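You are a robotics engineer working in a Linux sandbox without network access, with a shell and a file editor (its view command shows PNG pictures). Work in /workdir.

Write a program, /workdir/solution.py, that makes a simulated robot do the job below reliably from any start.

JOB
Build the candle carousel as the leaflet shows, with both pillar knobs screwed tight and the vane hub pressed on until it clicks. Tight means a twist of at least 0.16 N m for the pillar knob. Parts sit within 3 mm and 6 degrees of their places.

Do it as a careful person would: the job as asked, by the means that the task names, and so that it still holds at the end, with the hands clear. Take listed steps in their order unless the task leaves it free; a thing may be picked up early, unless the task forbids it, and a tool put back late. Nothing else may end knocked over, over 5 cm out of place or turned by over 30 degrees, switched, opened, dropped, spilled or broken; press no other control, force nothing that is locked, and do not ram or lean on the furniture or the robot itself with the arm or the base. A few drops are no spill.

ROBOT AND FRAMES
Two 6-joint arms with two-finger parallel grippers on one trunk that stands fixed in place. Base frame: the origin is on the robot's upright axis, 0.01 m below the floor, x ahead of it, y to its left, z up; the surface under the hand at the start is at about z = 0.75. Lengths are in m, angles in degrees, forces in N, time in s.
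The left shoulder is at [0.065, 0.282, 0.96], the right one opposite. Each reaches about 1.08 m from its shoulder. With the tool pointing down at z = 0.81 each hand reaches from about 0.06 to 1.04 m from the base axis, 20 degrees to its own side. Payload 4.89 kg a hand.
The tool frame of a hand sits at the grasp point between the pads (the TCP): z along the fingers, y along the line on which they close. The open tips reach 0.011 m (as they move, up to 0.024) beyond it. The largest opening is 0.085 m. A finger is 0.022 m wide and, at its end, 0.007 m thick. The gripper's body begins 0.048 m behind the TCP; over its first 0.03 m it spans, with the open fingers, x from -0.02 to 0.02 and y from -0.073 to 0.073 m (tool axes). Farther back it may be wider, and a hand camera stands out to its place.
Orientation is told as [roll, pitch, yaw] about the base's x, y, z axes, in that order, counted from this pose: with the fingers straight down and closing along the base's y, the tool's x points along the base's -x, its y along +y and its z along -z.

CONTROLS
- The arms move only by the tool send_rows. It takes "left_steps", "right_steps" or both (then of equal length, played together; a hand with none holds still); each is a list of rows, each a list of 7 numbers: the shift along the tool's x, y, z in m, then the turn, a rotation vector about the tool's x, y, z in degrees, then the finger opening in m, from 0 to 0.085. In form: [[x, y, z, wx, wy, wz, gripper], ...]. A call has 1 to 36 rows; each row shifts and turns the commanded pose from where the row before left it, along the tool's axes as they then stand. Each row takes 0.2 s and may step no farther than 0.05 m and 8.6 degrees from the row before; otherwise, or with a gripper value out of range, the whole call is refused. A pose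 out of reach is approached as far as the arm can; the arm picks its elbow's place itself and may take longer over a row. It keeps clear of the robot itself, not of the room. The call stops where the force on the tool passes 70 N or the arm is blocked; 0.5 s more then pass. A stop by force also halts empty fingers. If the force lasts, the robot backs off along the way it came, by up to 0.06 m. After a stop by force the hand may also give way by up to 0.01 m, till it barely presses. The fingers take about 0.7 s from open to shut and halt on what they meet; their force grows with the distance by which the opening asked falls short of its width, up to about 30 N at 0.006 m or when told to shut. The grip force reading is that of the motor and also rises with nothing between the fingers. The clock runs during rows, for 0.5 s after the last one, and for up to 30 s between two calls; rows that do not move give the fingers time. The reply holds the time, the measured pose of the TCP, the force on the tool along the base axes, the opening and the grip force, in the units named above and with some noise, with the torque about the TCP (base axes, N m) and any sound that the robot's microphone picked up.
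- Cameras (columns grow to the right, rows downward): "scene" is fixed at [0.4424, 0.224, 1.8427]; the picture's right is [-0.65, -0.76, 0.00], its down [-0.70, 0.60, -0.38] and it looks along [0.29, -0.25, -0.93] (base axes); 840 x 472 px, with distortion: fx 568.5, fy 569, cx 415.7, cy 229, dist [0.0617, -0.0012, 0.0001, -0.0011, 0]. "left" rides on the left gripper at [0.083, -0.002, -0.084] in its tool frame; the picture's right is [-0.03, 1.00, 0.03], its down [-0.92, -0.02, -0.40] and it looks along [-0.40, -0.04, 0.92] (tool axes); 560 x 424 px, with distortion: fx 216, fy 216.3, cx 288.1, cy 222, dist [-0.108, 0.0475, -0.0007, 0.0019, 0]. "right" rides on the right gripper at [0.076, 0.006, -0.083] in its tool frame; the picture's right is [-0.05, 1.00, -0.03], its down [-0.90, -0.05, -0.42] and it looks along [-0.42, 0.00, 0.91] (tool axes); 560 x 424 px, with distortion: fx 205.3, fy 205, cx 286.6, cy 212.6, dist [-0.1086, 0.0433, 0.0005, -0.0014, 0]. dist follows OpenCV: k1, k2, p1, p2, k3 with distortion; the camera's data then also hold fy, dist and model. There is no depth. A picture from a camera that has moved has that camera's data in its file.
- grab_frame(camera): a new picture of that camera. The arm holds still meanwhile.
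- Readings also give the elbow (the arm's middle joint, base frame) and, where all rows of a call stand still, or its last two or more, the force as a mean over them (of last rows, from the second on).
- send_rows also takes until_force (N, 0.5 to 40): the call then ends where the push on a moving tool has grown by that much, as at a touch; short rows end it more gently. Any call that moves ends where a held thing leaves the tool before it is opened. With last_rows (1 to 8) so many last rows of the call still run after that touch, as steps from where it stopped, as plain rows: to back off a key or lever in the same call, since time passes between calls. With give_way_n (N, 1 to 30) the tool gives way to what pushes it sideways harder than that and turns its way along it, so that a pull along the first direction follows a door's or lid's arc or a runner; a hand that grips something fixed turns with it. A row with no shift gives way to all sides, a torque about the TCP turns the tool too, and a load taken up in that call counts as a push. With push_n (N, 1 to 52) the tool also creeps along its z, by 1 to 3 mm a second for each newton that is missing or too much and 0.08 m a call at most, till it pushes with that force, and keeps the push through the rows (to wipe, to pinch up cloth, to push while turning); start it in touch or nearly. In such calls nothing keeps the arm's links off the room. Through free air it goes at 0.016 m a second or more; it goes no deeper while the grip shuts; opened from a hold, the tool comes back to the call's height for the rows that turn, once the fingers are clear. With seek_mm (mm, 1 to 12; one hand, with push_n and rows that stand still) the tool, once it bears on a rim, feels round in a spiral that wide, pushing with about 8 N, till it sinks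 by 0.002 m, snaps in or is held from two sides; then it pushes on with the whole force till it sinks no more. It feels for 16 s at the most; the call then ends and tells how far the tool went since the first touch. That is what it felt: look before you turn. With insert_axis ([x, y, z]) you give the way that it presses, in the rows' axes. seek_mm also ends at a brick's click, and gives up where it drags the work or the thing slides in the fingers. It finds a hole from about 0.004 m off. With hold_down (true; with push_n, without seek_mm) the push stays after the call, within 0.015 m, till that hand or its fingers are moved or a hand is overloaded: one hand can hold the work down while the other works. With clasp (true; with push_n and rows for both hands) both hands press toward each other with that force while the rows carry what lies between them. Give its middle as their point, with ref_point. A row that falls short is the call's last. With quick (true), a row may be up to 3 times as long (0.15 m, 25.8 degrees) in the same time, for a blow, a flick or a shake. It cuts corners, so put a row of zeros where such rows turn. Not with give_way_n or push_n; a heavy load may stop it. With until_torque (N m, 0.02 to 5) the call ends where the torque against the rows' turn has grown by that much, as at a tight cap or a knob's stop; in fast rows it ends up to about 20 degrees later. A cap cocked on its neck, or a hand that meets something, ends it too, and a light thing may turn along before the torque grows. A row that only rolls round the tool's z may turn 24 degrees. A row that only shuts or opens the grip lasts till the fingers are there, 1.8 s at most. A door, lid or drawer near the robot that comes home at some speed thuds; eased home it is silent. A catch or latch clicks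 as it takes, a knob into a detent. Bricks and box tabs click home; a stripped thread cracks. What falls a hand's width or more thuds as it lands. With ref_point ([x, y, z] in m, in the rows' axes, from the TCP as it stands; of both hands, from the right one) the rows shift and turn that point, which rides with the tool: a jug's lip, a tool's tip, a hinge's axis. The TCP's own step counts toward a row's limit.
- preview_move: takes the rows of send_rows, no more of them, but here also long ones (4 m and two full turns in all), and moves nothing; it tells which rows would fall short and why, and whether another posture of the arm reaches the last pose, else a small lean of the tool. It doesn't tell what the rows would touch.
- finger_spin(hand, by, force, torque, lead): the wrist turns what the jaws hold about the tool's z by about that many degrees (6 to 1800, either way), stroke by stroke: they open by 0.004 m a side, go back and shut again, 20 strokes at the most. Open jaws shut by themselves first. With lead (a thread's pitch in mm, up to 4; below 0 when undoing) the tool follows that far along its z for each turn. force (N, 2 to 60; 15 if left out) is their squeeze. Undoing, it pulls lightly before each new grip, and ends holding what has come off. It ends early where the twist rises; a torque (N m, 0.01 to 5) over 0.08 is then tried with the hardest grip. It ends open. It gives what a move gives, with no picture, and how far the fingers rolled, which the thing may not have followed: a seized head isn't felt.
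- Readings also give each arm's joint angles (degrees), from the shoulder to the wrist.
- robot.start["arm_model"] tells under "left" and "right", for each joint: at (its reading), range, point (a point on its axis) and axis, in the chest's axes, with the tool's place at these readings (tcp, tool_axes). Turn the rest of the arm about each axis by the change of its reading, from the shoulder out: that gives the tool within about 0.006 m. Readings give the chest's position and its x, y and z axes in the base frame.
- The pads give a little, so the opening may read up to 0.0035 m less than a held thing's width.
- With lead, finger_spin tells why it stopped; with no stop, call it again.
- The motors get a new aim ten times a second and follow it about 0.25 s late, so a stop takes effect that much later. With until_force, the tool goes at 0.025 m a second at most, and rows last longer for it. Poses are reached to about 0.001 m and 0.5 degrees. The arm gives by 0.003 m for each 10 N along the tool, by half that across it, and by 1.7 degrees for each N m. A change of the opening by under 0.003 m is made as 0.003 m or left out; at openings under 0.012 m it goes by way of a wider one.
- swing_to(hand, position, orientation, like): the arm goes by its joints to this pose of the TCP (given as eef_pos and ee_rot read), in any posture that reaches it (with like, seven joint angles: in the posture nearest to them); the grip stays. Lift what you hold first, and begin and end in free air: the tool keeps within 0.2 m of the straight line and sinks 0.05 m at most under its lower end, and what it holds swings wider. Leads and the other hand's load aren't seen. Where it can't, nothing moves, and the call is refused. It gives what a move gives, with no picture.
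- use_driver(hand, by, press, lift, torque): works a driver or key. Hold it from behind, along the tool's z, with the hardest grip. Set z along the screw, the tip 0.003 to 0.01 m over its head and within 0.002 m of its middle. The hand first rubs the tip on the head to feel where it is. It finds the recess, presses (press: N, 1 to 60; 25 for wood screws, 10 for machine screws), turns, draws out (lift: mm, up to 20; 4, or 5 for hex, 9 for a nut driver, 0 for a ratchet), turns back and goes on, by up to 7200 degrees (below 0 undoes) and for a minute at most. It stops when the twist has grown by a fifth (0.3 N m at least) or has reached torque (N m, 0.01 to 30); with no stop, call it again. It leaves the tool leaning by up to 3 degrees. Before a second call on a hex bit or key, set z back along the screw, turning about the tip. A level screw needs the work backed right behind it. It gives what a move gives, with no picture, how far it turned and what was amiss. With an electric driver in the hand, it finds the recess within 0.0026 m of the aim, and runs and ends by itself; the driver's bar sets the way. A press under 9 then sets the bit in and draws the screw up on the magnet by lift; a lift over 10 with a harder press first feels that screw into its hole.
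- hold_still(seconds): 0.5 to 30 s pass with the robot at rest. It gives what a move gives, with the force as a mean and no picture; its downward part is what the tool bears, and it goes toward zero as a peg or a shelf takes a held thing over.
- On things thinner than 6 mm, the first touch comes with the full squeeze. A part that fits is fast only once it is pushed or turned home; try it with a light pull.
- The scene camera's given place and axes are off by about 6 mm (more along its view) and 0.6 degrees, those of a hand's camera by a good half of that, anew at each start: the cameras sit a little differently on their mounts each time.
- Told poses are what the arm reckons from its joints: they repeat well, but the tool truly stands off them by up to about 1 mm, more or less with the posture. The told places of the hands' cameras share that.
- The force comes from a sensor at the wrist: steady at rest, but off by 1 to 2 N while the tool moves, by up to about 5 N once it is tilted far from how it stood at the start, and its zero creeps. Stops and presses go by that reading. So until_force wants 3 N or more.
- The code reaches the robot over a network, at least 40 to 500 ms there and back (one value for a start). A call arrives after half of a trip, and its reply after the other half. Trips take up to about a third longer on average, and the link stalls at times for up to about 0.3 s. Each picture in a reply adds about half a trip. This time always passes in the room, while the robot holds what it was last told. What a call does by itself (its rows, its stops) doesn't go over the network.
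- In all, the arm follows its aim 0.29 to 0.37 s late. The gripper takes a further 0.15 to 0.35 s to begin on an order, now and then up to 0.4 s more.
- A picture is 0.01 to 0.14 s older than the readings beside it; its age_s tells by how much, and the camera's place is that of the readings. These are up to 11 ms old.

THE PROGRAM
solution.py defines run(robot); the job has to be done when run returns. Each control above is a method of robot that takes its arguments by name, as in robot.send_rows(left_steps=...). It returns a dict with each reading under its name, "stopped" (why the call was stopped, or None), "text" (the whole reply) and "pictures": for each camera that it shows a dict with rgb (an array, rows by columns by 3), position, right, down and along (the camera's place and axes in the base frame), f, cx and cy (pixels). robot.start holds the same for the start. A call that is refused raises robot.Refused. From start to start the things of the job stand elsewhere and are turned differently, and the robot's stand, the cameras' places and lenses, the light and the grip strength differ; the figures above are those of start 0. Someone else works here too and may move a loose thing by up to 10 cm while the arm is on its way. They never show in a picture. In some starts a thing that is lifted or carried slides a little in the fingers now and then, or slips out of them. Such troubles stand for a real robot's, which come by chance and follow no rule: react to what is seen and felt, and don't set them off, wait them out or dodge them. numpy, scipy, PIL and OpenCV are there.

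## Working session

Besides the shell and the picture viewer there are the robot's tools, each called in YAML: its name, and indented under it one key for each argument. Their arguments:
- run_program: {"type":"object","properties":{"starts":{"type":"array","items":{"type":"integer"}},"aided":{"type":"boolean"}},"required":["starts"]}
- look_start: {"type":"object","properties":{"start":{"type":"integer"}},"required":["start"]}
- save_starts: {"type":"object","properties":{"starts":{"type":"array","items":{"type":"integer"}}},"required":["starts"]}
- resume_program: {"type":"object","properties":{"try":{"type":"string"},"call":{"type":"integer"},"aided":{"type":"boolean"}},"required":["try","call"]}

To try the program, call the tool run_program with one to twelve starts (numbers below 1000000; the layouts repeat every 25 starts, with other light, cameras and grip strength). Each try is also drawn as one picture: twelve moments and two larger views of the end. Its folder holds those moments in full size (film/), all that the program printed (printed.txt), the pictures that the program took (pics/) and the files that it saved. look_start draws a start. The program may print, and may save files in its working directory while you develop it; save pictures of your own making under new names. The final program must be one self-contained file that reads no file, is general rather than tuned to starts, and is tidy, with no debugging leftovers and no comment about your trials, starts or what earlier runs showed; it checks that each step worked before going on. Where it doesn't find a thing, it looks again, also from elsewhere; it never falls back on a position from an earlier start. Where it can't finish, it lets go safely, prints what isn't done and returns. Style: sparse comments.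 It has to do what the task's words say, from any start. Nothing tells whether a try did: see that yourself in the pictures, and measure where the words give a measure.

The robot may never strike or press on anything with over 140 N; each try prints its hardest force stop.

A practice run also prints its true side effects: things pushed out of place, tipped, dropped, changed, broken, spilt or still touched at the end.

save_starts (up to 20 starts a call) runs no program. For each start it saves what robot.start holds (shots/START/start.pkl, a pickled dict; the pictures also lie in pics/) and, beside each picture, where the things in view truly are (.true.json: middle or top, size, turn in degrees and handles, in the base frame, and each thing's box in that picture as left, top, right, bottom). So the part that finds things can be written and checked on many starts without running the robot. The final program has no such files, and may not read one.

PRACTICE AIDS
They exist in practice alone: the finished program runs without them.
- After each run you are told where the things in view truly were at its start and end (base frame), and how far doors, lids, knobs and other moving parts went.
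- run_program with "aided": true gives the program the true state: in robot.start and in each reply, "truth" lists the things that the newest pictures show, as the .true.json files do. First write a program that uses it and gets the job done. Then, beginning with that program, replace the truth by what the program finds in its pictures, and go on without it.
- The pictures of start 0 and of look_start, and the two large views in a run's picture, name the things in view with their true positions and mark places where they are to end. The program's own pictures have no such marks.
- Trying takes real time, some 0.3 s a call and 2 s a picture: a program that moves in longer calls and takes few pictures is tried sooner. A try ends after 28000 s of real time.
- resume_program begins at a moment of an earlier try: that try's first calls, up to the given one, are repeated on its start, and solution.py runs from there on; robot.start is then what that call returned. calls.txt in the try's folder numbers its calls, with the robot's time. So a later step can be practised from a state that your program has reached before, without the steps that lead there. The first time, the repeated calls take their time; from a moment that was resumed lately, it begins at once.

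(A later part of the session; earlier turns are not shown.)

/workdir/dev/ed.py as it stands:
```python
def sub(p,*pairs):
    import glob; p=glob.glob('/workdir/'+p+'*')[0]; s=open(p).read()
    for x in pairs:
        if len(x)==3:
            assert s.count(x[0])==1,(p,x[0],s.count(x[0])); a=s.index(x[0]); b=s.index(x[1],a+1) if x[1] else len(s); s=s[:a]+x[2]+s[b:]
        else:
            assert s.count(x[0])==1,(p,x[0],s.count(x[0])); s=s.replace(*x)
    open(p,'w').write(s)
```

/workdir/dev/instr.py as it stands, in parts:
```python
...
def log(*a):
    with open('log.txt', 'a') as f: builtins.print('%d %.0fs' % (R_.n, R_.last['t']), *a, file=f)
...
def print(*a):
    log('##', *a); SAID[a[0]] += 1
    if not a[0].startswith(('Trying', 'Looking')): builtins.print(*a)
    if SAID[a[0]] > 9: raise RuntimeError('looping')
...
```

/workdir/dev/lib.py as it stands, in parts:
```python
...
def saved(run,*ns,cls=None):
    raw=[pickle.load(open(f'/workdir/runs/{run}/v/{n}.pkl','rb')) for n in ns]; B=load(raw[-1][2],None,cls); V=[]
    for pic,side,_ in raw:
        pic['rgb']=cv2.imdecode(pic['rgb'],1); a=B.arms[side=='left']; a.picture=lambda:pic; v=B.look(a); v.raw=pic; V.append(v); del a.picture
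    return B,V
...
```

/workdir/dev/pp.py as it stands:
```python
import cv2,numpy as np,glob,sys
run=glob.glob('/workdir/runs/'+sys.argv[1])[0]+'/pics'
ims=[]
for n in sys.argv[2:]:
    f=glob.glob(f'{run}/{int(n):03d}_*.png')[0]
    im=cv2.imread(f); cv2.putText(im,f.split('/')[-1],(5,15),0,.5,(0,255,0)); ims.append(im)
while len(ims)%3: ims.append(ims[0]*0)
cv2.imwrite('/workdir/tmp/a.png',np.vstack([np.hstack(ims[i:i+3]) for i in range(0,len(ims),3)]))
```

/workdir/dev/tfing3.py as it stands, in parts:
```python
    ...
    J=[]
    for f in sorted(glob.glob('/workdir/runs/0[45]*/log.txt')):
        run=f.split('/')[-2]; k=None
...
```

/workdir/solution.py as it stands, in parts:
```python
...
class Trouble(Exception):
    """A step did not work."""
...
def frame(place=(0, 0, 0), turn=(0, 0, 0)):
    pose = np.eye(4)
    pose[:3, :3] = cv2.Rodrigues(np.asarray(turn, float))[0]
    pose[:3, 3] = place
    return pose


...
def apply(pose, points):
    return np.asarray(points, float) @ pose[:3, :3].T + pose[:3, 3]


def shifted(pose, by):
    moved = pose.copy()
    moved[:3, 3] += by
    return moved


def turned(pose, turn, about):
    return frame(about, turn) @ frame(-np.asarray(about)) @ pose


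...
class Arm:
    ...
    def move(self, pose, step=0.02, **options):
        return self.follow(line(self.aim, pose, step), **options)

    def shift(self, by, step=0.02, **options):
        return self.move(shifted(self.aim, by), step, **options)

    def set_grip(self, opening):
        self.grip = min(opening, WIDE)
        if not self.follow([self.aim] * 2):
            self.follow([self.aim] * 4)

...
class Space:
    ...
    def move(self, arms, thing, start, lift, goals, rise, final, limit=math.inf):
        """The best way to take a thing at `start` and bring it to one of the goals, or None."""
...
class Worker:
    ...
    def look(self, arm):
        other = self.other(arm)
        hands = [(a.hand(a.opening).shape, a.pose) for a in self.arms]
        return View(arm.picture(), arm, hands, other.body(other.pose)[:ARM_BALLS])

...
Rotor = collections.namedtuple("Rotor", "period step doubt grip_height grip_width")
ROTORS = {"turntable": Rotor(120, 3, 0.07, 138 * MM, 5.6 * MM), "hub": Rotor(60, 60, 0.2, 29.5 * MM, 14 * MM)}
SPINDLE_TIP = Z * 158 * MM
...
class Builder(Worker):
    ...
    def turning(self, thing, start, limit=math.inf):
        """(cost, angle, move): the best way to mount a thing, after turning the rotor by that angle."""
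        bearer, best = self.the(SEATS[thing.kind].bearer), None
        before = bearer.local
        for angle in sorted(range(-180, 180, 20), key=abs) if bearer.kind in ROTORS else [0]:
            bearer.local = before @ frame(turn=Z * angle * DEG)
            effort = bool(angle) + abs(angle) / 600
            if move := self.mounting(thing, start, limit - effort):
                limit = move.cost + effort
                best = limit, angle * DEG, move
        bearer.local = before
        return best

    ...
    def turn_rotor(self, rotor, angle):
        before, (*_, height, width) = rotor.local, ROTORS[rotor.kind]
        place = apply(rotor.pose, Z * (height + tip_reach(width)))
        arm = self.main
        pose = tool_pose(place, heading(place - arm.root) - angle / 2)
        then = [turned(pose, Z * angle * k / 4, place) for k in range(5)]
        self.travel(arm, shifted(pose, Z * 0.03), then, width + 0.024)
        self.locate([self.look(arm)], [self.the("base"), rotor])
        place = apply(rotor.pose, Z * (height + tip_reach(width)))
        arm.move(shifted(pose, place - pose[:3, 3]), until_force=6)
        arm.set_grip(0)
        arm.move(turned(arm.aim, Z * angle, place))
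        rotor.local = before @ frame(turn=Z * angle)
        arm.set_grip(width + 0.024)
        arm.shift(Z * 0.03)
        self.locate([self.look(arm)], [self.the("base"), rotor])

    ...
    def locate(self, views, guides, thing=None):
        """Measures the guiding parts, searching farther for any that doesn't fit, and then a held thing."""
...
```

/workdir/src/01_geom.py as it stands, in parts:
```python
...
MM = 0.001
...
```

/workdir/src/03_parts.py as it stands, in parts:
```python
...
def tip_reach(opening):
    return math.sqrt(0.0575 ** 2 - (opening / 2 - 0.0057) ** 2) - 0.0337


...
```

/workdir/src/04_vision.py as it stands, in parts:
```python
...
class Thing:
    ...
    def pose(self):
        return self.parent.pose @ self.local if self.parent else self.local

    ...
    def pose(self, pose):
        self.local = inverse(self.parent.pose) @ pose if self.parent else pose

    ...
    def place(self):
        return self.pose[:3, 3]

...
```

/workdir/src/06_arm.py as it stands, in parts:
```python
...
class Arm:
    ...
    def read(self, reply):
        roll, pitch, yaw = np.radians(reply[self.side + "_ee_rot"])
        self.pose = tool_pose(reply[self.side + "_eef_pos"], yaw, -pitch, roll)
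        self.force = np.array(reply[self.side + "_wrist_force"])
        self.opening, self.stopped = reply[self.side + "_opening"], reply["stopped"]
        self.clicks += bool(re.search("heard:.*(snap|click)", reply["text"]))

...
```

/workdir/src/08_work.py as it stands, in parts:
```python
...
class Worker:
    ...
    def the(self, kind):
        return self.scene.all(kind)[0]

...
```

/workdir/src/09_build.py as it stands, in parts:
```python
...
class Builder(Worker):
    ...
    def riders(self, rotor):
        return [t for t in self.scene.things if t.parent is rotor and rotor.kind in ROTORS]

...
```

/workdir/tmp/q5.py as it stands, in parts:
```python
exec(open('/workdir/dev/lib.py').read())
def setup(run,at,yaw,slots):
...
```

resume_program:
  try: "074_start522"
  call: 962

```text
start 522: the program ran to its end; ended at 2232 s after 11 calls; force stops 0; side effects: none; picture: runs/075_start522/film.png
truly, at the start (base frame, m): carousel base middle [0.902, -0.164, 0.811], turned -172.0 degrees; turntable middle [0.88, -0.552, 0.812], turned 1.0 degrees; snowman middle [1.004, -0.414, 0.763], turned -73.0 degrees; fir tree middle [0.649, -0.136, 0.763], turned -119.0 degrees; fir tree middle [0.821, -0.355, 0.763], turned -102.0 degrees; pillar middle [0.92, -0.343, 0.801], turned -42.0 degrees; pillar middle [0.921, -0.415, 0.801], turned -96.0 degrees; crossbar middle [0.74, -0.18, 0.739], turned 100.0 degrees; vane middle [0.788, 0.287, 0.74], turned 165.0 degrees; vane middle [0.67, -0.039, 0.74], turned -121.0 degrees; vane middle [0.775, 0.039, 0.756], turned -10.0 degrees; vane middle [0.914, 0.242, 0.74], turned 135.0 degrees; vane middle [0.914, 0.136, 0.756], turned 13.0 degrees; vane middle [1.029, 0.187, 0.74],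 turned -103.0 degrees; cream tealight middle [0.618, -0.447, 0.741], turned 70.0 degrees; cream tealight middle [0.636, -0.357, 0.741], turned -69.0 degrees
truly, at the end (base frame, m): carousel base middle [0.871, -0.183, 0.811], turned 115.0 degrees; turntable middle [0.871, -0.183, 0.834], turned -165.0 degrees; snowman middle [0.853, -0.202, 0.815], turned 1.0 degrees; fir tree middle [0.865, -0.156, 0.815], turned 151.0 degrees; fir tree middle [0.897, -0.189, 0.816], turned 64.0 degrees; pillar middle [0.84, -0.116, 0.811], turned 32.0 degrees; pillar middle [0.903, -0.25, 0.811], turned -177.0 degrees; crossbar middle [0.872, -0.183, 0.873], turned -65.0 degrees; vane middle [0.862, -0.117, 0.915], turned 99.0 degrees; vane middle [0.809, -0.158, 0.915], turned 159.0 degrees; vane middle [0.881, -0.248, 0.916], turned -81.0 degrees; vane middle [0.914, 0.242, 0.74], turned 135.0 degrees; vane middle [0.923, -0.141, 0.915], turned 39.0 degrees; vane middle [1.029, 0.187, 0.74], turned -103.0 degrees; cream tealight middle [0.897, -0.112, 0.764], turned 124.0 degrees; cream tealight middle [0.845, -0.254, 0.764], turned -104.0 degrees
start [0.8712, -0.1832, 0.961] [-0.2, -0.2, 56.1] F [-2.5, -1.2, 12.1] T [0.06, -0.24, -0.01] g 0.0 24.4 None 
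turn [0.8716, -0.1827, 0.961] [-0.3, -0.6, 32.2] F [-1.6, -0.8, 12.1] T [0.04, -0.23, 0.0] g 0.0 25.2 None 
turn [0.8716, -0.1832, 0.961] [-0.1, -0.3, 8.2] F [-1.6, -0.5, 12.9] T [-0.02, -0.19, -0.01] g 0.0 24.7 None 
turn [0.8719, -0.1835, 0.9609] [-0.2, -0.6, -15.7] F [0.6, -1.6, 12.4] T [0.03, -0.18, 0.03] g 0.0 25.1 None 
open [0.8719, -0.1836, 0.961] [0.0, -0.6, -15.8] F [-2.2, -1.0, -0.3] T [0.13, -0.27, 0.01] g 0.038 0.1 None 
up [0.8713, -0.1831, 0.9832] [0.0, -0.1, -15.8] F [-1.8, -0.7, -0.3] T [0.08, -0.24, -0.02] g 0.038 0.0 None
```

```bash
cd /workdir && cat src/*.py > solution.py
```

```text
(no output)
```

```bash
cd /workdir && grep -n "fumbles" src/*.py; sed -n '/def start_afresh/,/^    def /p' src/08_work.py; cat > tmp/q8.py <<'E'
exec(open('/workdir/dev/lib.py').read())
for f in sorted(glob.glob('/workdir/runs/0[45]*/log.txt')):
    run=f.split('/')[-2]
    if int(run[:3])<44: continue
    L=open(f).read().split('\n')
    for i,l in enumerate(L):
        if 'TURN hub' in l:
            n0=int(l.split()[0]); ns=sorted(int(x[:-4]) for x in os.listdir(f'/workdir/runs/{run}/v')); n=min(k for k in ns if k>n0)
            try:
                B,V=saved(run,n); a=V[0].mount; h=B.the('hub')
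                print(run,n,'drift',((a.pose-a.aim)[:3,3]/MM).round(1),'tips over hub %.1f'%((a.pose[2,3]-.03-tip_reach(.014)-h.place[2])/MM),len(B.riders(h)),[x[-24:] for x in L[i:i+6] if 'opening' in x])
            except Exception as e: print(run,n,repr(e)[:60])
E
python3 tmp/q8.py
```

```text
src/04_vision.py:13:        self.alarms = self.fumbles = 0
src/08_work.py:224:            thing.lost, thing.fumbles = True, thing.fumbles + 1
src/08_work.py:229:        thing.alarms, thing.fumbles, thing.rejected = 0, 0, False
src/09_build.py:172:        for thing in [t for t in loose if t.fumbles < 2]:
    def start_afresh(self):
        self.shunned, self.tried_sights, self.reserved, self.graze = [], [], np.zeros((0, 3)), 0.0
        for thing in self.scene.things:
            thing.alarms = 0

    def other(self, arm):
044_start109 908 drift [ 0.1 -0.2 -0. ] tips over hub 29.4 5 [' opening 13.6 force 32.8']
044_start113 812 drift [-0.1  0.2  0.3] tips over hub 30.1 5 [' opening 14.0 force 33.7']
044_start115 682 drift [-0.1  0.2 -0.4] tips over hub 28.8 3 [' opening 14.0 force 31.7']
044_start115 728 drift [-0.1 -0.1  0. ] tips over hub 29.5 4 [' opening 14.0 force 31.9']
044_start119 894 drift [ 0.1 -0.3 -0.5] tips over hub 28.5 5 [' opening 13.9 force 32.5']
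045_start113 679 drift [0.2 0.2 0.3] tips over hub 30.0 4 [' opening 14.0 force 34.0']
045_start117 776 drift [ 0.   0.  -0.4] tips over hub 28.8 4 [' opening 14.1 force 43.1']
045_start120 955 drift [ 0.2 -0.1 -0.1] tips over hub 29.3 5 [' opening 14.0 force 33.1']
045_start120 985 drift [0.1 0.2 0.2] tips over hub 29.9 5 [' opening 14.0 force 33.0']
045_start122 974 drift [ 0.2 -0.  -0.5] tips over hub 28.6 5 [' opening 14.0 force 42.8']
051_start202 766 drift [ 0.2 -0.  -0. ] tips over hub 29.4 5 [' opening 14.0 force 40.9']
051_start215 686 drift [0.  0.2 0.1] tips over hub 29.6 3 [' opening 14.0 force 40.8']
055_start238 663 drift [ 0.1 -0.2 -0.2] tips over hub 29.1 4 [' opening 14.0 force 39.8']
055_start241 705 drift [ 0.  -0.3 -0.2] tips over hub 29.1 4 [' opening 14.0 force 41.0']
055_start241 750 drift [-0.1  0.1  0.6] tips over hub 30.6 5 [' opening 14.0 force 40.7']
056_start247 702 drift [-0.2 -0.1  0. ] tips over hub 29.6 4 [' opening 14.1 force 29.7']
056_start248 683 drift [-0.   0.2  0.1] tips over hub 29.8 4 [' opening 14.0 force 34.1']
```

```bash
cd /workdir && python3 - <<'E'
s=open('tmp/q8.py').read()
s=s.replace("print(run,n,'drift'","T=V[0].raw['truth']; T=T.get('things',[]) if isinstance(T,dict) else T; g=lambda k:[x for x in T if k in x['name']]; z=lambda x:(x.get('middle') or x.get('position') or x.get('center'))[2]; hz=z(g('hub')[0])-.0195; print('true hub z %.1f model %.1f TRUE tips %.1f'%(hz/MM,h.place[2]/MM,(a.pose[2,3]-.03-tip_reach(.014)-hz)/MM),g('hub')[0].get('size'),end=' '); print(run,n,'drift'")
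open('tmp/q8.py','w').write(s)
E
python3 tmp/q8.py | cut -c1-170; ls runs/075_start522/pics | head -20
```

```text
044_start109 908 IndexError('list index out of range')
044_start113 812 IndexError('list index out of range')
044_start115 682 IndexError('list index out of range')
044_start115 728 IndexError('list index out of range')
044_start119 894 IndexError('list index out of range')
045_start113 679 IndexError('list index out of range')
045_start117 776 IndexError('list index out of range')
045_start120 955 IndexError('list index out of range')
045_start120 985 IndexError('list index out of range')
045_start122 974 IndexError('list index out of range')
051_start202 766 IndexError('list index out of range')
051_start215 686 IndexError('list index out of range')
055_start238 663 IndexError('list index out of range')
055_start241 705 IndexError('list index out of range')
055_start241 750 IndexError('list index out of range')
056_start247 702 IndexError('list index out of range')
056_start248 683 IndexError('list index out of range')
1031_right.json
1031_right.png
1033_right.json
1033_right.png
1035_right.json
1035_right.png
1037_right.json
1037_right.png
1039_right.json
1039_right.png
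1041_right.json
1041_right.png
```

```bash
cd /workdir && sed -i "s/hz=z(g('hub')\[0\])-.0195/hz=z(g('base')[0])-.078+.166/; s/,g('hub')\[0\].get('size')/,'vanes',[round((z(x)-hz)\/MM,1) for x in g('vane') if z(x)>hz]/" tmp/q8.py; python3 tmp/q8.py | cut -c1-130; python3 dev/pp.py 075_start522 1031 1037 1039
```

```text
044_start109 908 TypeError("'NoneType' object is not subscriptable")
044_start113 812 TypeError("'NoneType' object is not subscriptable")
044_start115 682 TypeError("'NoneType' object is not subscriptable")
044_start115 728 TypeError("'NoneType' object is not subscriptable")
044_start119 894 TypeError("'NoneType' object is not subscriptable")
045_start113 679 TypeError("'NoneType' object is not subscriptable")
045_start117 776 TypeError("'NoneType' object is not subscriptable")
045_start120 955 TypeError("'NoneType' object is not subscriptable")
045_start120 985 TypeError("'NoneType' object is not subscriptable")
045_start122 974 TypeError("'NoneType' object is not subscriptable")
051_start202 766 TypeError("'NoneType' object is not subscriptable")
051_start215 686 TypeError("'NoneType' object is not subscriptable")
055_start238 663 TypeError("'NoneType' object is not subscriptable")
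055_start241 705 TypeError("'NoneType' object is not subscriptable")
055_start241 750 TypeError("'NoneType' object is not subscriptable")
056_start247 702 TypeError("'NoneType' object is not subscriptable")
056_start248 683 TypeError("'NoneType' object is not subscriptable")
```

View /workdir/tmp/a.png

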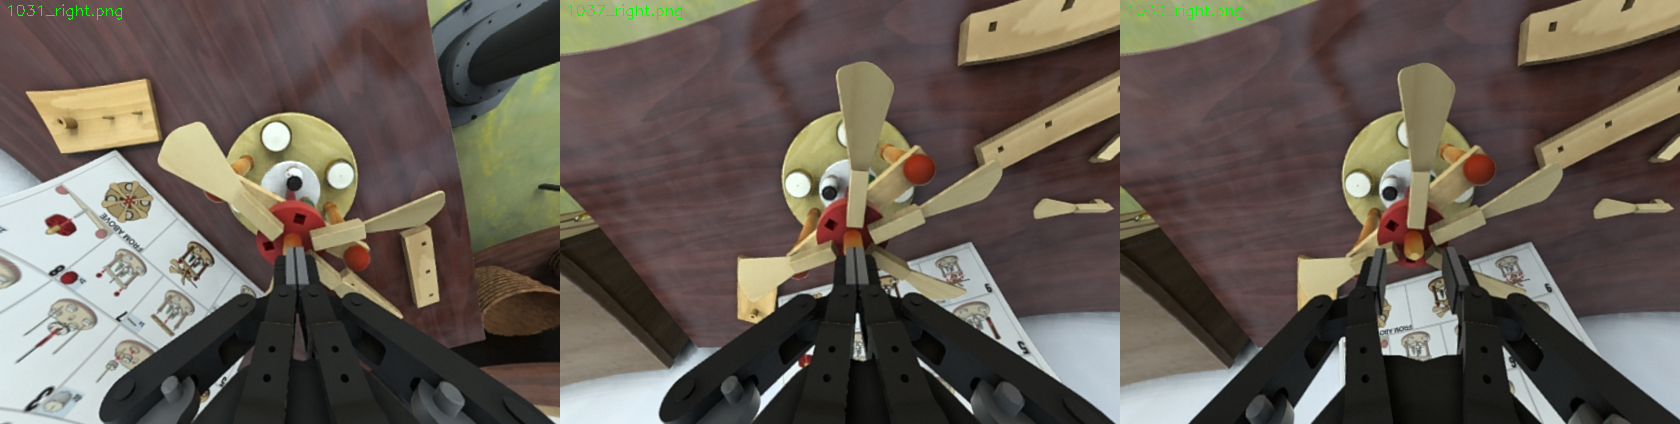

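```bash
cd /workdir && cat > tmp/q8.py <<'E'
exec(open('/workdir/dev/lib.py').read())
first=1
for f in sorted(glob.glob('/workdir/runs/0[45]*/log.txt')):
    run=f.split('/')[-2]
    if int(run[:3])<44: continue
    L=open(f).read().split('\n')
    for i,l in enumerate(L):
        if 'TURN hub' in l:
            n0=int(l.split()[0]); ns=sorted(int(x[:-4]) for x in os.listdir(f'/workdir/runs/{run}/v')); n=min(k for k in ns if k>n0)
            B,V=saved(run,n); a=V[0].mount; h=B.the('hub'); T=V[0].raw['truth']; T=T.get('things',[]) if isinstance(T,dict) else T
            b=[x for x in T if 'base' in x['name']][0]
            if first: print(b); first=0
            z=[v for v in b.values() if isinstance(v,list) and len(v)==3 and isinstance(v[2],float) and .7<v[2]<1][0][2]
            print(run,n,'hub local z %.1f'%(h.local[2,3]/MM),'base z - true %.1f'%((B.the('base').place[2]-z+.078)/MM),'true tips %.1f'%((a.pose[2,3]-.03-tip_reach(.014)-(z-.078+.166))/MM))
E
python3 tmp/q8.py
```

```text
{'name': 'carousel base', 'centre': [0.798, 0.006, 0.815], 'size': [0.21, 0.21, 0.156], 'yaw': -55.0, 'tilt': 0, 'foot_top_z': [0.737, 0.893]}
044_start109 908 hub local z 166.0 base z - true 1.4 true tips 30.7
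044_start113 812 hub local z 167.1 base z - true -0.1 true tips 31.2
044_start115 682 hub local z 166.6 base z - true 0.2 true tips 29.5
044_start115 728 hub local z 166.5 base z - true 0.2 true tips 30.2
044_start119 894 hub local z 167.1 base z - true -0.3 true tips 29.4
045_start113 679 hub local z 166.5 base z - true 0.2 true tips 30.7
045_start117 776 hub local z 166.1 base z - true 0.4 true tips 29.2
045_start120 955 hub local z 166.4 base z - true -0.3 true tips 29.3
045_start120 985 hub local z 166.7 base z - true -0.3 true tips 30.2
045_start122 974 hub local z 166.6 base z - true 0.7 true tips 29.8
051_start202 766 hub local z 166.6 base z - true 0.6 true tips 30.6
051_start215 686 hub local z 166.2 base z - true 0.3 true tips 30.1
055_start238 663 hub local z 166.7 base z - true -0.3 true tips 29.5
055_start241 705 hub local z 166.7 base z - true -0.4 true tips 29.4
055_start241 750 hub local z 167.0 base z - true -0.4 true tips 31.2
056_start247 702 hub local z 166.1 base z - true -1.5 true tips 28.1
056_start248 683 hub local z 166.5 base z - true 0.5 true tips 30.7
```

```bash
cd /workdir && cat runs/0[345]*/log.txt | grep -A6 "TURN turntable" | grep opening | awk '{print $4}' | sort | uniq -c; python3 - <<'E'
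import sys; sys.path.insert(0,'dev')
from ed import sub
sub('src/09',
("Rotor(60, 60, 0.2, 29.5 * MM, 14 * MM)","Rotor(60, 60, 0.2, 28.5 * MM, 14 * MM)"),
("""        before = bearer.local
        for angle in sorted(range(-180, 180, 20), key=abs) if bearer.kind in ROTORS else [0]:
""","""        before, turns = bearer.local, bearer.kind in ROTORS and bearer.fumbles < 3
        for angle in sorted(range(-180, 180, 20), key=abs) if turns else [0]:
"""),
("""        before, (*_, height, width) = rotor.local, ROTORS[rotor.kind]
        place = apply(rotor.pose, Z * (height + tip_reach(width)))
        arm = self.main
""","""        arm, (*_, height, width) = self.main, ROTORS[rotor.kind]
        grip = Z * (height + tip_reach(width) - rotor.fumbles * MM)
        place = apply(rotor.pose, grip)
"""),
("""        place = apply(rotor.pose, Z * (height + tip_reach(width)))
        arm.move(shifted(pose, place - pose[:3, 3]), until_force=6)
        arm.set_grip(0)
        arm.move(turned(arm.aim, Z * angle, place))
        rotor.local = before @ frame(turn=Z * angle)
        arm.set_grip(width + 0.024)
        arm.shift(Z * 0.03)
        self.locate([self.look(arm)], [self.the("base"), rotor])
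""","""        place = apply(rotor.pose, grip)
        arm.move(shifted(pose, place - pose[:3, 3]), until_force=6)
        arm.set_grip(0)
        if gripped := arm.gripping:
            arm.move(turned(arm.aim, Z * angle, place))
            rotor.local = rotor.local @ frame(turn=Z * angle)
        arm.set_grip(width + 0.024)
        arm.shift(Z * 0.03)
        self.locate([self.look(arm)], [self.the("base"), rotor])
        if not gripped:
            rotor.fumbles += 1
            raise Trouble(f"the fingers slid off the {rotor.kind}")
"""))
E
cat src/*.py > solution.py; python3 dev/lint.py; diff bak/solution_v6.py solution.py; cp solution.py bak/solution_v7.py; python3 -c "import solution"
```

```text
      4 5.6
      1 5.7
     36 5.9
     47 6.0
     31 6.1
      1 6.2
      6 6.4
      7 6.5
unused def run
2217 lines
1716c1716
< ROTORS = {"turntable": Rotor(120, 3, 0.07, 138 * MM, 5.6 * MM), "hub": Rotor(60, 60, 0.2, 29.5 * MM, 14 * MM)}
---
> ROTORS = {"turntable": Rotor(120, 3, 0.07, 138 * MM, 5.6 * MM), "hub": Rotor(60, 60, 0.2, 28.5 * MM, 14 * MM)}
1882,1883c1882,1883
<         before = bearer.local
<         for angle in sorted(range(-180, 180, 20), key=abs) if bearer.kind in ROTORS else [0]:
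---
>         before, turns = bearer.local, bearer.kind in ROTORS and bearer.fumbles < 3
>         for angle in sorted(range(-180, 180, 20), key=abs) if turns else [0]:
1926,1928c1926,1928
<         before, (*_, height, width) = rotor.local, ROTORS[rotor.kind]
<         place = apply(rotor.pose, Z * (height + tip_reach(width)))
<         arm = self.main
---
>         arm, (*_, height, width) = self.main, ROTORS[rotor.kind]
>         grip = Z * (height + tip_reach(width) - rotor.fumbles * MM)
>         place = apply(rotor.pose, grip)
1933c1933
<         place = apply(rotor.pose, Z * (height + tip_reach(width)))
---
>         place = apply(rotor.pose, grip)
1936,1937c1936,1938
<         arm.move(turned(arm.aim, Z * angle, place))
<         rotor.local = before @ frame(turn=Z * angle)
---
>         if gripped := arm.gripping:
>             arm.move(turned(arm.aim, Z * angle, place))
>             rotor.local = rotor.local @ frame(turn=Z * angle)
1940a1942,1944
>         if not gripped:
>             rotor.fumbles += 1
>             raise Trouble(f"the fingers slid off the {rotor.kind}")
```

run_program:
  starts: [538,539,540,541,542,543]

```text
start 538: the program ran to its end; ended at 1795 s after 819 calls; force stops 0; side effects: none; picture: runs/076_start538/film.png
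truly, at the start (base frame, m): carousel base middle [0.842, -0.155, 0.811], turned -90.0 degrees; turntable middle [0.755, -0.609, 0.812], turned -65.0 degrees; snowman middle [0.999, -0.481, 0.763], turned -170.0 degrees; fir tree middle [0.732, -0.429, 0.763], turned 45.0 degrees; fir tree middle [0.69, -0.299, 0.763], turned 54.0 degrees; pillar middle [0.877, -0.352, 0.801], turned 55.0 degrees; pillar middle [0.913, -0.382, 0.801], turned 40.0 degrees; crossbar middle [0.64, -0.117, 0.739], turned -91.0 degrees; vane middle [0.792, 0.242, 0.74], turned -17.0 degrees; vane middle [0.764, 0.024, 0.74], turned -72.0 degrees; vane middle [0.659, 0.211, 0.74], turned 57.0 degrees; vane middle [0.941, 0.261, 0.74], turned 33.0 degrees; vane middle [0.894, 0.086, 0.755], turned 1.0 degrees; vane middle [0.923, -0.023, 0.74], turned 17.0 degrees; cream tealight middle [0.635, -0.368, 0.741], turned 4.0 degrees; cream tealight middle [0.623, -0.551, 0.741], turned 25.0 degrees
truly, at the end (base frame, m): carousel base middle [0.834, -0.155, 0.811], turned -90.0 degrees; turntable middle [0.833, -0.154, 0.834], turned 137.0 degrees; snowman middle [0.852, -0.135, 0.815], turned 72.0 degrees; fir tree middle [0.807, -0.148, 0.815], turned 45.0 degrees; fir tree middle [0.841, -0.18, 0.815], turned -155.0 degrees; pillar middle [0.833, -0.229, 0.811], turned 83.0 degrees; pillar middle [0.835, -0.08, 0.811], turned -22.0 degrees; crossbar middle [0.834, -0.155, 0.873], turned -90.0 degrees; vane middle [0.895, -0.179, 0.915], turned -21.0 degrees; vane middle [0.771, -0.131, 0.915], turned 159.0 degrees; vane middle [0.781, -0.196, 0.915], turned -141.0 degrees; vane middle [0.885, -0.113, 0.915], turned 39.0 degrees; vane middle [0.843, -0.22, 0.915], turned -81.0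 degrees; vane middle [0.823, -0.089, 0.915], turned 99.0 degrees; cream tealight middle [0.886, -0.209, 0.763], turned -72.0 degrees; cream tealight middle [0.888, -0.102, 0.763], turned 70.0 degrees
Trying again: the vane slipped out of the fingers.
Looking for the vane.
The carousel is built.

start 539: the program ran to its end; ended at 1813 s after 837 calls; force stops 0; side effects: none; picture: runs/076_start539/film.png
truly, at the start (base frame, m): carousel base middle [0.831, -0.042, 0.81], turned -109.0 degrees; turntable middle [0.884, -0.435, 0.823], turned -18.0 degrees; snowman middle [0.725, -0.346, 0.762], turned -45.0 degrees; fir tree middle [0.976, -0.182, 0.762], turned -177.0 degrees; fir tree middle [0.671, -0.456, 0.762], turned -126.0 degrees; pillar middle [0.926, -0.287, 0.8], turned -66.0 degrees; pillar middle [0.903, -0.322, 0.8], turned 146.0 degrees; crossbar middle [0.636, -0.055, 0.738], turned 80.0 degrees; vane middle [0.703, 0.398, 0.738], turned 145.0 degrees; vane middle [0.679, 0.188, 0.753], turned 4.0 degrees; vane middle [0.724, 0.119, 0.738], turned -97.0 degrees; vane middle [0.975, 0.369, 0.738], turned 45.0 degrees; vane middle [0.947, 0.245, 0.738], turned -8.0 degrees; vane middle [0.945, 0.167, 0.738], turned -15.0 degrees; cream tealight middle [0.675, -0.392, 0.74], turned -68.0 degrees; cream tealight middle [0.822, -0.261, 0.74], turned 167.0 degrees
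truly, at the end (base frame, m): carousel base middle [0.831, -0.048, 0.81], turned -57.0 degrees; turntable middle [0.831, -0.047, 0.833], turned -67.0 degrees; snowman middle [0.806, -0.057, 0.814], turned -23.0 degrees; fir tree middle [0.835, -0.021, 0.813], turned 86.0 degrees; fir tree middle [0.853, -0.064, 0.814], turned 32.0 degrees; pillar middle [0.79, 0.014, 0.81], turned -33.0 degrees; pillar middle [0.872, -0.11, 0.81], turned -136.0 degrees; crossbar middle [0.831, -0.048, 0.872], turned 123.0 degrees; vane middle [0.89, -0.076, 0.914], turned -26.0 degrees; vane middle [0.775, -0.083, 0.914], turned -146.0 degrees; vane middle [0.826, 0.02, 0.913], turned 94.0 degrees; vane middle [0.771, -0.017, 0.913], turned 154.0 degrees; vane middle [0.835, -0.113, 0.914], turned -86.0 degrees; vane middle [0.886, -0.009, 0.913], turned 34.0 degrees; cream tealight middle [0.905, -0.063, 0.762], turned -81.0 degrees; cream tealight middle [0.816, -0.122, 0.762], turned 143.0 degrees
Trying again: the vane could not be lined up.
The carousel is built.

start 540: the program ran to its end; ended at 1598 s after 822 calls; force stops 0; side effects: none; picture: runs/076_start540/film.png
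truly, at the start (base frame, m): carousel base middle [0.881, -0.149, 0.814], turned 176.0 degrees; turntable middle [0.935, -0.599, 0.815], turned 131.0 degrees; snowman middle [0.627, -0.183, 0.766], turned -155.0 degrees; fir tree middle [0.702, -0.446, 0.766], turned 102.0 degrees; fir tree middle [0.729, -0.575, 0.766], turned 33.0 degrees; pillar middle [0.93, -0.376, 0.804], turned 171.0 degrees; pillar middle [0.911, -0.426, 0.804], turned -58.0 degrees; crossbar middle [0.717, -0.106, 0.742], turned -95.0 degrees; vane middle [0.763, 0.197, 0.758], turned -17.0 degrees; vane middle [0.715, 0.354, 0.743], turned -165.0 degrees; vane middle [0.721, 0.059, 0.758], turned -17.0 degrees; vane middle [0.835, 0.275, 0.743], turned 40.0 degrees; vane middle [0.926, 0.114, 0.743], turned 89.0 degrees; vane middle [0.87, 0.004, 0.758], turned -13.0 degrees; cream tealight middle [0.831, -0.415, 0.744], turned 161.0 degrees; cream tealight middle [0.678, -0.232, 0.744], turned -55.0 degrees
truly, at the end (base frame, m): carousel base middle [0.869, -0.167, 0.814], turned 107.0 degrees; turntable middle [0.869, -0.167, 0.837], turned -175.0 degrees; fir tree middle [0.847, -0.183, 0.818], turned 151.0 degrees; fir tree middle [0.894, -0.179, 0.818], turned -142.0 degrees; pillar middle [0.848, -0.096, 0.814], turned 124.0 degrees; pillar middle [0.891, -0.238, 0.814], turned -36.0 degrees; crossbar middle [0.869, -0.167, 0.876], turned 107.0 degrees; vane middle [0.811, -0.201, 0.917], turned -150.0 degrees; vane middle [0.811, -0.135, 0.918], turned 150.0 degrees; vane middle [0.926, -0.201, 0.918], turned -30.0 degrees; vane middle [0.869, -0.102, 0.919], turned 90.0 degrees; vane middle [0.926, -0.135, 0.919], turned 30.0 degrees; vane middle [0.869, -0.235, 0.917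], turned -90.0 degrees; cream tealight middle [0.936, -0.202, 0.766], turned -166.0 degrees; cream tealight middle [0.835, -0.234, 0.766], turned -98.0 degrees; cream tealight middle [0.904, -0.1, 0.766], turned -56.0 degrees
The carousel is built.

start 541: the program ran to its end; ended at 1516 s after 792 calls; force stops 0; side effects: none; picture: runs/076_start541/film.png
truly, at the start (base frame, m): carousel base middle [0.849, -0.145, 0.812], turned -100.0 degrees; turntable middle [1.006, -0.564, 0.813], turned -91.0 degrees; snowman middle [0.653, -0.45, 0.764], turned 128.0 degrees; fir tree middle [0.766, -0.291, 0.764], turned -53.0 degrees; fir tree middle [0.881, -0.317, 0.764], turned 112.0 degrees; pillar middle [0.862, -0.376, 0.802], turned -150.0 degrees; pillar middle [0.88, -0.42, 0.802], turned 166.0 degrees; crossbar middle [0.695, -0.146, 0.74], turned -106.0 degrees; vane middle [0.673, 0.158, 0.741], turned 75.0 degrees; vane middle [0.788, 0.04, 0.741], turned -75.0 degrees; vane middle [0.848, 0.312, 0.741], turned 126.0 degrees; vane middle [0.995, 0.103, 0.741], turned 171.0 degrees; vane middle [0.983, 0.033, 0.741], turned 177.0 degrees; vane middle [1.085, 0.268, 0.741], turned 32.0 degrees; cream tealight middle [0.805, -0.344, 0.742], turned -69.0 degrees; cream tealight middle [0.755, -0.44, 0.742], turned 24.0 degrees
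truly, at the end (base frame, m): carousel base middle [0.849, -0.144, 0.812], turned -100.0 degrees; turntable middle [0.849, -0.144, 0.835], turned 127.0 degrees; snowman middle [0.824, -0.134, 0.816], turned 119.0 degrees; fir tree middle [0.87, -0.128, 0.816], turned 148.0 degrees; pillar middle [0.836, -0.216, 0.812], turned -76.0 degrees; pillar middle [0.861, -0.071, 0.812], turned 156.0 degrees; crossbar middle [0.849, -0.144, 0.874], turned -100.0 degrees; vane middle [0.853, -0.211, 0.915], turned -86.0 degrees; vane middle [0.908, -0.174, 0.916], turned -26.0 degrees; vane middle [0.903, -0.108, 0.917], turned 34.0 degrees; vane middle [0.788, -0.116, 0.916], turned 154.0 degrees; vane middle [0.843, -0.079, 0.916], turned 94.0 degrees; vane middle [0.793, -0.183, 0.915], turned -146.0 degrees; cream tealight middle [0.786, -0.187, 0.764], turned 27.0 degrees; cream tealight middle [0.806, -0.082, 0.764], turned 89.0 degrees; cream tealight middle [0.892, -0.207, 0.764], turned 65.0 degrees
The carousel is built.

start 542: the program ran to its end; ended at 1670 s after 818 calls; force stops 0; side effects: none; picture: runs/076_start542/film.png
truly, at the start (base frame, m): carousel base middle [0.87, -0.119, 0.81], turned -109.0 degrees; turntable middle [0.894, -0.584, 0.811], turned 105.0 degrees; snowman middle [0.875, -0.358, 0.762], turned -115.0 degrees; fir tree middle [0.718, -0.314, 0.762], turned -72.0 degrees; fir tree middle [0.757, -0.459, 0.762], turned -17.0 degrees; pillar middle [0.974, -0.349, 0.8], turned -165.0 degrees; pillar middle [0.979, -0.401, 0.8], turned -69.0 degrees; crossbar middle [0.706, -0.188, 0.738], turned 90.0 degrees; vane middle [0.851, 0.298, 0.739], turned -178.0 degrees; vane middle [0.807, 0.153, 0.754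], turned -6.0 degrees; vane middle [0.677, 0.141, 0.739], turned 68.0 degrees; vane middle [1.022, 0.276, 0.739], turned 67.0 degrees; vane middle [0.928, 0.093, 0.754], turned -20.0 degrees; vane middle [0.983, 0.03, 0.739], turned 16.0 degrees; cream tealight middle [0.841, -0.445, 0.74], turned -17.0 degrees; cream tealight middle [0.703, -0.583, 0.74], turned -9.0 degrees
truly, at the end (base frame, m): carousel base middle [0.855, -0.116, 0.81], turned -72.0 degrees; turntable middle [0.855, -0.116, 0.833], turned 19.0 degrees; snowman middle [0.864, -0.141, 0.814], turned -7.0 degrees; fir tree middle [0.872, -0.096, 0.815], turned -156.0 degrees; fir tree middle [0.829, -0.111, 0.814], turned -11.0 degrees; pillar middle [0.878, -0.187, 0.81], turned -109.0 degrees; pillar middle [0.832, -0.045, 0.81], turned -95.0 degrees; crossbar middle [0.855, -0.116, 0.872], turned -72.0 degrees; vane middle [0.801, -0.077, 0.914], turned 144.0 degrees; vane middle [0.862, -0.051, 0.915], turned 84.0 degrees; vane middle [0.794, -0.144, 0.914], turned -156.0 degrees; vane middle [0.848, -0.183, 0.914], turned -96.0 degrees; vane middle [0.915, -0.09, 0.915], turned 24.0 degrees; vane middle [0.908, -0.156, 0.915], turned -36.0 degrees; cream tealight middle [0.788, -0.082, 0.762], turned -15.0 degrees; cream tealight middle [0.82, -0.184, 0.762], turned -69.0 degrees
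The carousel is built.

start 543: the program ran to its end; ended at 2037 s after 1063 calls; force stops 0; side effects: none; picture: runs/076_start543/film.png
truly, at the start (base frame, m): carousel base middle [0.944, 0.186, 0.811], turned -170.0 degrees; turntable middle [1.107, -0.132, 0.812], turned 122.0 degrees; snowman middle [0.798, -0.192, 0.763], turned -23.0 degrees; fir tree middle [0.778, -0.074, 0.763], turned 136.0 degrees; fir tree middle [0.848, -0.235, 0.763], turned -160.0 degrees; pillar middle [1.051, 0.0, 0.801], turned -126.0 degrees; pillar middle [1.061, -0.053, 0.801], turned 171.0 degrees; crossbar middle [0.674, 0.037, 0.739], turned -81.0 degrees; vane middle [0.742, 0.587, 0.74], turned 44.0 degrees; vane middle [0.634, 0.487, 0.74], turned -143.0 degrees; vane middle [0.74, 0.208, 0.74], turned -34.0 degrees; vane middle [0.782, 0.48, 0.755], turned 8.0 degrees; vane middle [0.971, 0.413, 0.74], turned -69.0 degrees; vane middle [0.802, 0.337, 0.755], turned 8.0 degrees; cream tealight middle [0.829, 0.08, 0.741], turned -42.0 degrees; cream tealight middle [0.756, -0.157, 0.741], turned -144.0 degrees
truly, at the end (base frame, m): carousel base middle [0.754, 0.071, 0.811], turned 136.0 degrees; turntable middle [0.754, 0.072, 0.834], turned -23.0 degrees; snowman middle [0.738, 0.092, 0.815], turned -136.0 degrees; fir tree middle [0.744, 0.046, 0.815], turned -112.0 degrees; fir tree middle [0.781, 0.075, 0.815], turned 43.0 degrees; pillar middle [0.7, 0.123, 0.811], turned -114.0 degrees; pillar middle [0.807, 0.021, 0.811], turned -157.0 degrees; crossbar middle [0.754, 0.072, 0.873], turned 136.0 degrees; vane middle [0.778, 0.009, 0.915], turned -70.0 degrees; vane middle [0.733, 0.134, 0.915], turned 110.0 degrees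; vane middle [0.712, 0.021, 0.916], turned -130.0 degrees; vane middle [0.821, 0.06, 0.914], turned -10.0 degrees; vane middle [0.798, 0.122, 0.914], turned 50.0 degrees; vane middle [0.69, 0.084, 0.916], turned 170.0 degrees; cream tealight middle [0.755, -0.004, 0.763], turned 18.0 degrees; cream tealight middle [0.752, 0.147, 0.763], turned 83.0 degrees
Trying again: the vane slipped out of the fingers.
Looking for the vane.
Looking for the vane.
Looking for the vane.
Trying again: the vane slipped out of the fingers.
Looking for the vane.
The carousel is built.
```

```bash
cd /workdir && python3 dev/judge.py - <<'E'
538 b834,-155,811,-90 T833,-154,834,137 s852,-135,815 t807,-148,815 t841,-180,815 p833,-229,811 p835,-80,811 c834,-155,873 v895,-179,915,-21 v771,-131,915,159 v781,-196,915,-141 v885,-113,915,39 v843,-220,915,-81 v823,-89,915,99 l886,-209,763 l888,-102,763
539 b831,-48,810,-57 T831,-47,833,-67 s806,-57,814 t835,-21,813 t853,-64,814 p790,14,810 p872,-110,810 c831,-48,872 v890,-76,914,-26 v775,-83,914,-146 v826,20,913,94 v771,-17,913,154 v835,-113,914,-86 v886,-9,913,34 l905,-63,762 l816,-122,762
540 b869,-167,814,107 T869,-167,837,-175 t847,-183,818 t894,-179,818 p848,-96,814 p891,-238,814 c869,-167,876 v811,-201,917,-150 v811,-135,918,150 v926,-201,918,-30 v869,-102,919,90 v926,-135,919,30 v869,-235,917,-90 l936,-202,766 l835,-234,766 l904,-100,766
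541 b849,-144,812,-100 T849,-144,835,127 s824,-134,816 t870,-128,816 p836,-216,812 p861,-71,812 c849,-144,874 v853,-211,915,-86 v908,-174,916,-26 v903,-108,917,34 v788,-116,916,154 v843,-79,916,94 v793,-183,915,-146 l786,-187,764 l806,-82,764 l892,-207,764
542 b855,-116,810,-72 T855,-116,833,19 s864,-141,814 t872,-96,815 t829,-111,814 p878,-187,810 p832,-45,810 c855,-116,872 v801,-77,914,144 v862,-51,915,84 v794,-144,914,-156 v848,-183,914,-96 v915,-90,915,24 v908,-156,915,-36 l788,-82,762 l820,-184,762
543 b754,71,811,136 T754,72,834,-23 s738,92,815 t744,46,815 t781,75,815 p700,123,811 p807,21,811 c754,72,873 v778,9,915,-70 v733,134,915,110 v712,21,916,-130 v821,60,914,-10 v798,122,914,50 v690,84,916,170 l755,-4,763 l752,147,763
E
python3 dev/ends.py 076 538:.834,-.155,.811 539:.831,-.048,.810 540:.869,-.167,.814 541:.849,-.144,.812 542:.855,-.116,.810 543:.754,.071,.811
```

```text
538 turntable 1:1.4 crossbar 1:0.0 pillar 2:1.4 tealight 2:1.4 tree 2:1.2 snowman 1:0.5 vane 6:1.8 vyaw 0
539 turntable 1:1.0 crossbar 1:0.0 pillar 2:0.7 tealight 2:0.9 tree 2:1.2 snowman 1:1.6 vane 6:2.4 vyaw 0
540 turntable 1:0.0 crossbar 1:0.0 pillar 2:0.7 tealight 3:1.4 tree 2:0.8 vane 6:2.2 vyaw 0
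541 turntable 1:0.0 crossbar 1:0.0 pillar 2:0.9 tealight 3:1.6 tree 1:0.6 snowman 1:0.6 vane 6:2.7 vyaw 0
542 turntable 1:0.0 crossbar 1:0.0 pillar 2:0.6 tealight 2:1.5 tree 2:1.3 snowman 1:0.6 vane 6:1.6 vyaw 0
543 turntable 1:1.0 crossbar 1:1.0 pillar 2:1.4 tealight 2:1.2 tree 2:0.7 snowman 1:0.6 vane 6:2.3 vyaw 0
```

View /workdir/tmp/a.png

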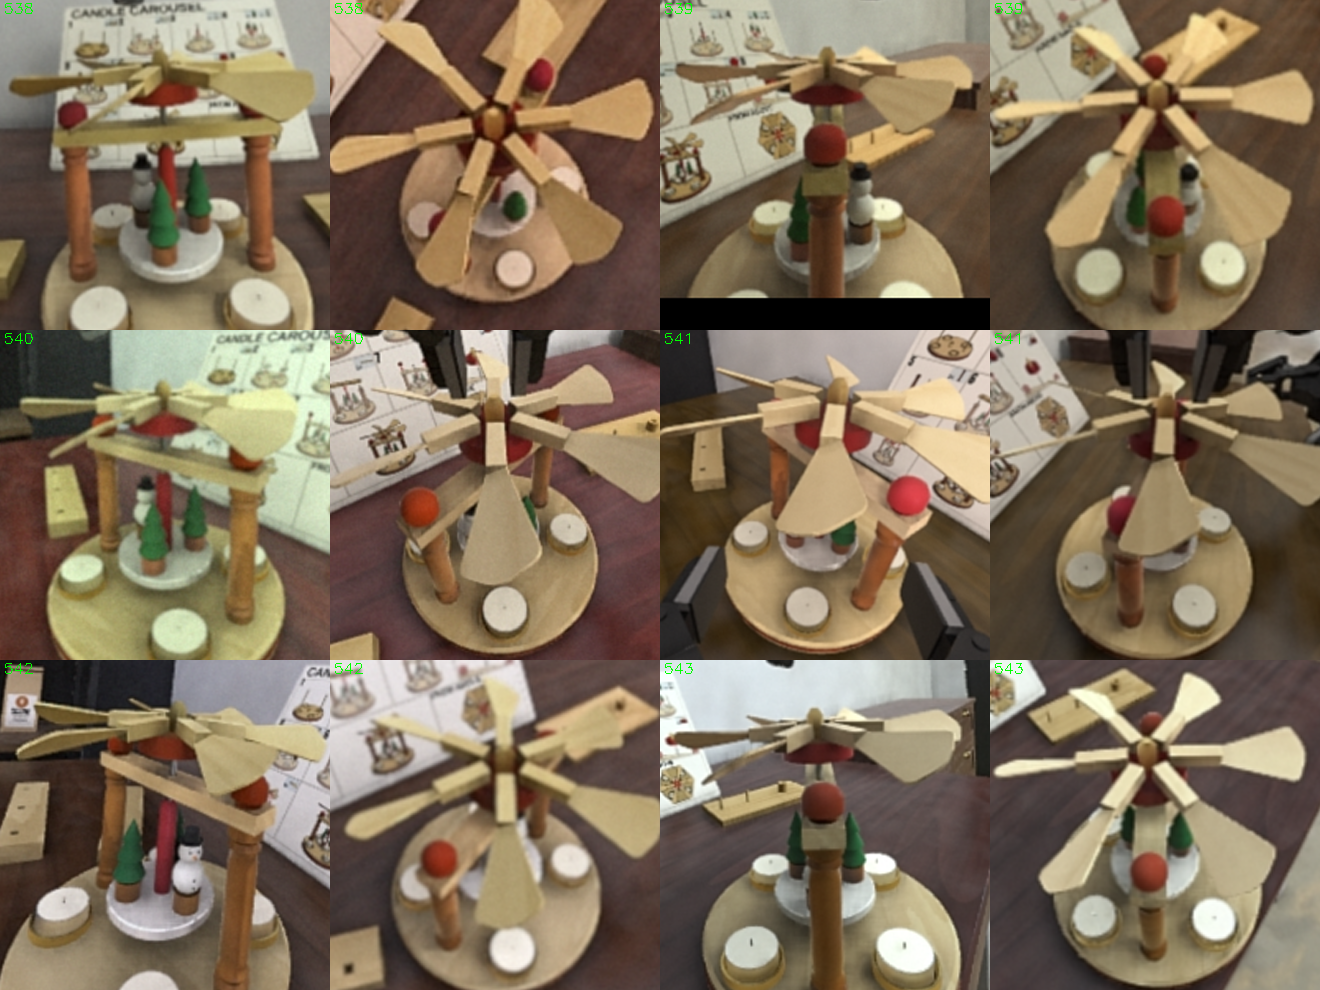

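```bash
cd /workdir && cat dev/late.py | head -20; python3 dev/late.py 076_start541 .849,-.144,.812 12 .16 || python3 dev/late.py runs/076_start541 .849,-.144,.812 12 .16
```

```text
import cv2,numpy as np,glob,sys,json
# late.py runfolder x,y,z n span: close-ups round a point from the last n pictures
p=np.array(eval(sys.argv[2])); n=int(sys.argv[3]); span=float(sys.argv[4]); ims=[]
for f in sorted(glob.glob(f'/workdir/runs/{sys.argv[1]}/pics/*.json'),key=lambda f:int(f.split('/')[-1].split('_')[0]))[-n:]:
    d=json.load(open(f)); v=p-d['position']; c=np.array([v@d['right'],v@d['down'],v@d['along']])
    uv=cv2.projectPoints(c[None],np.zeros(3),np.zeros(3),np.array([[d['f'],0,d['cx']],[0,d.get('fy',d['f']),d['cy']],[0,0,1.]]),np.array(d['dist'],float))[0].ravel()
    k=330/(span*d['f']/np.linalg.norm(c)); im=cv2.warpAffine(cv2.imread(f[:-4]+'png'),np.array([[k,0,165-k*uv[0]],[0,k,165-k*uv[1]]]),(330,330),flags=cv2.INTER_CUBIC)
    if d['down'][2]>0: im=im[::-1,::-1].copy()
    cv2.putText(im,f.split('/')[-1][:-5],(3,13),0,.5,(0,255,0)); ims.append(im)
while len(ims)%4: ims.append(ims[0]*0)
cv2.imwrite('/workdir/tmp/a.png',np.vstack([np.hstack(ims[i:i+4]) for i in range(0,len(ims),4)]))
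```

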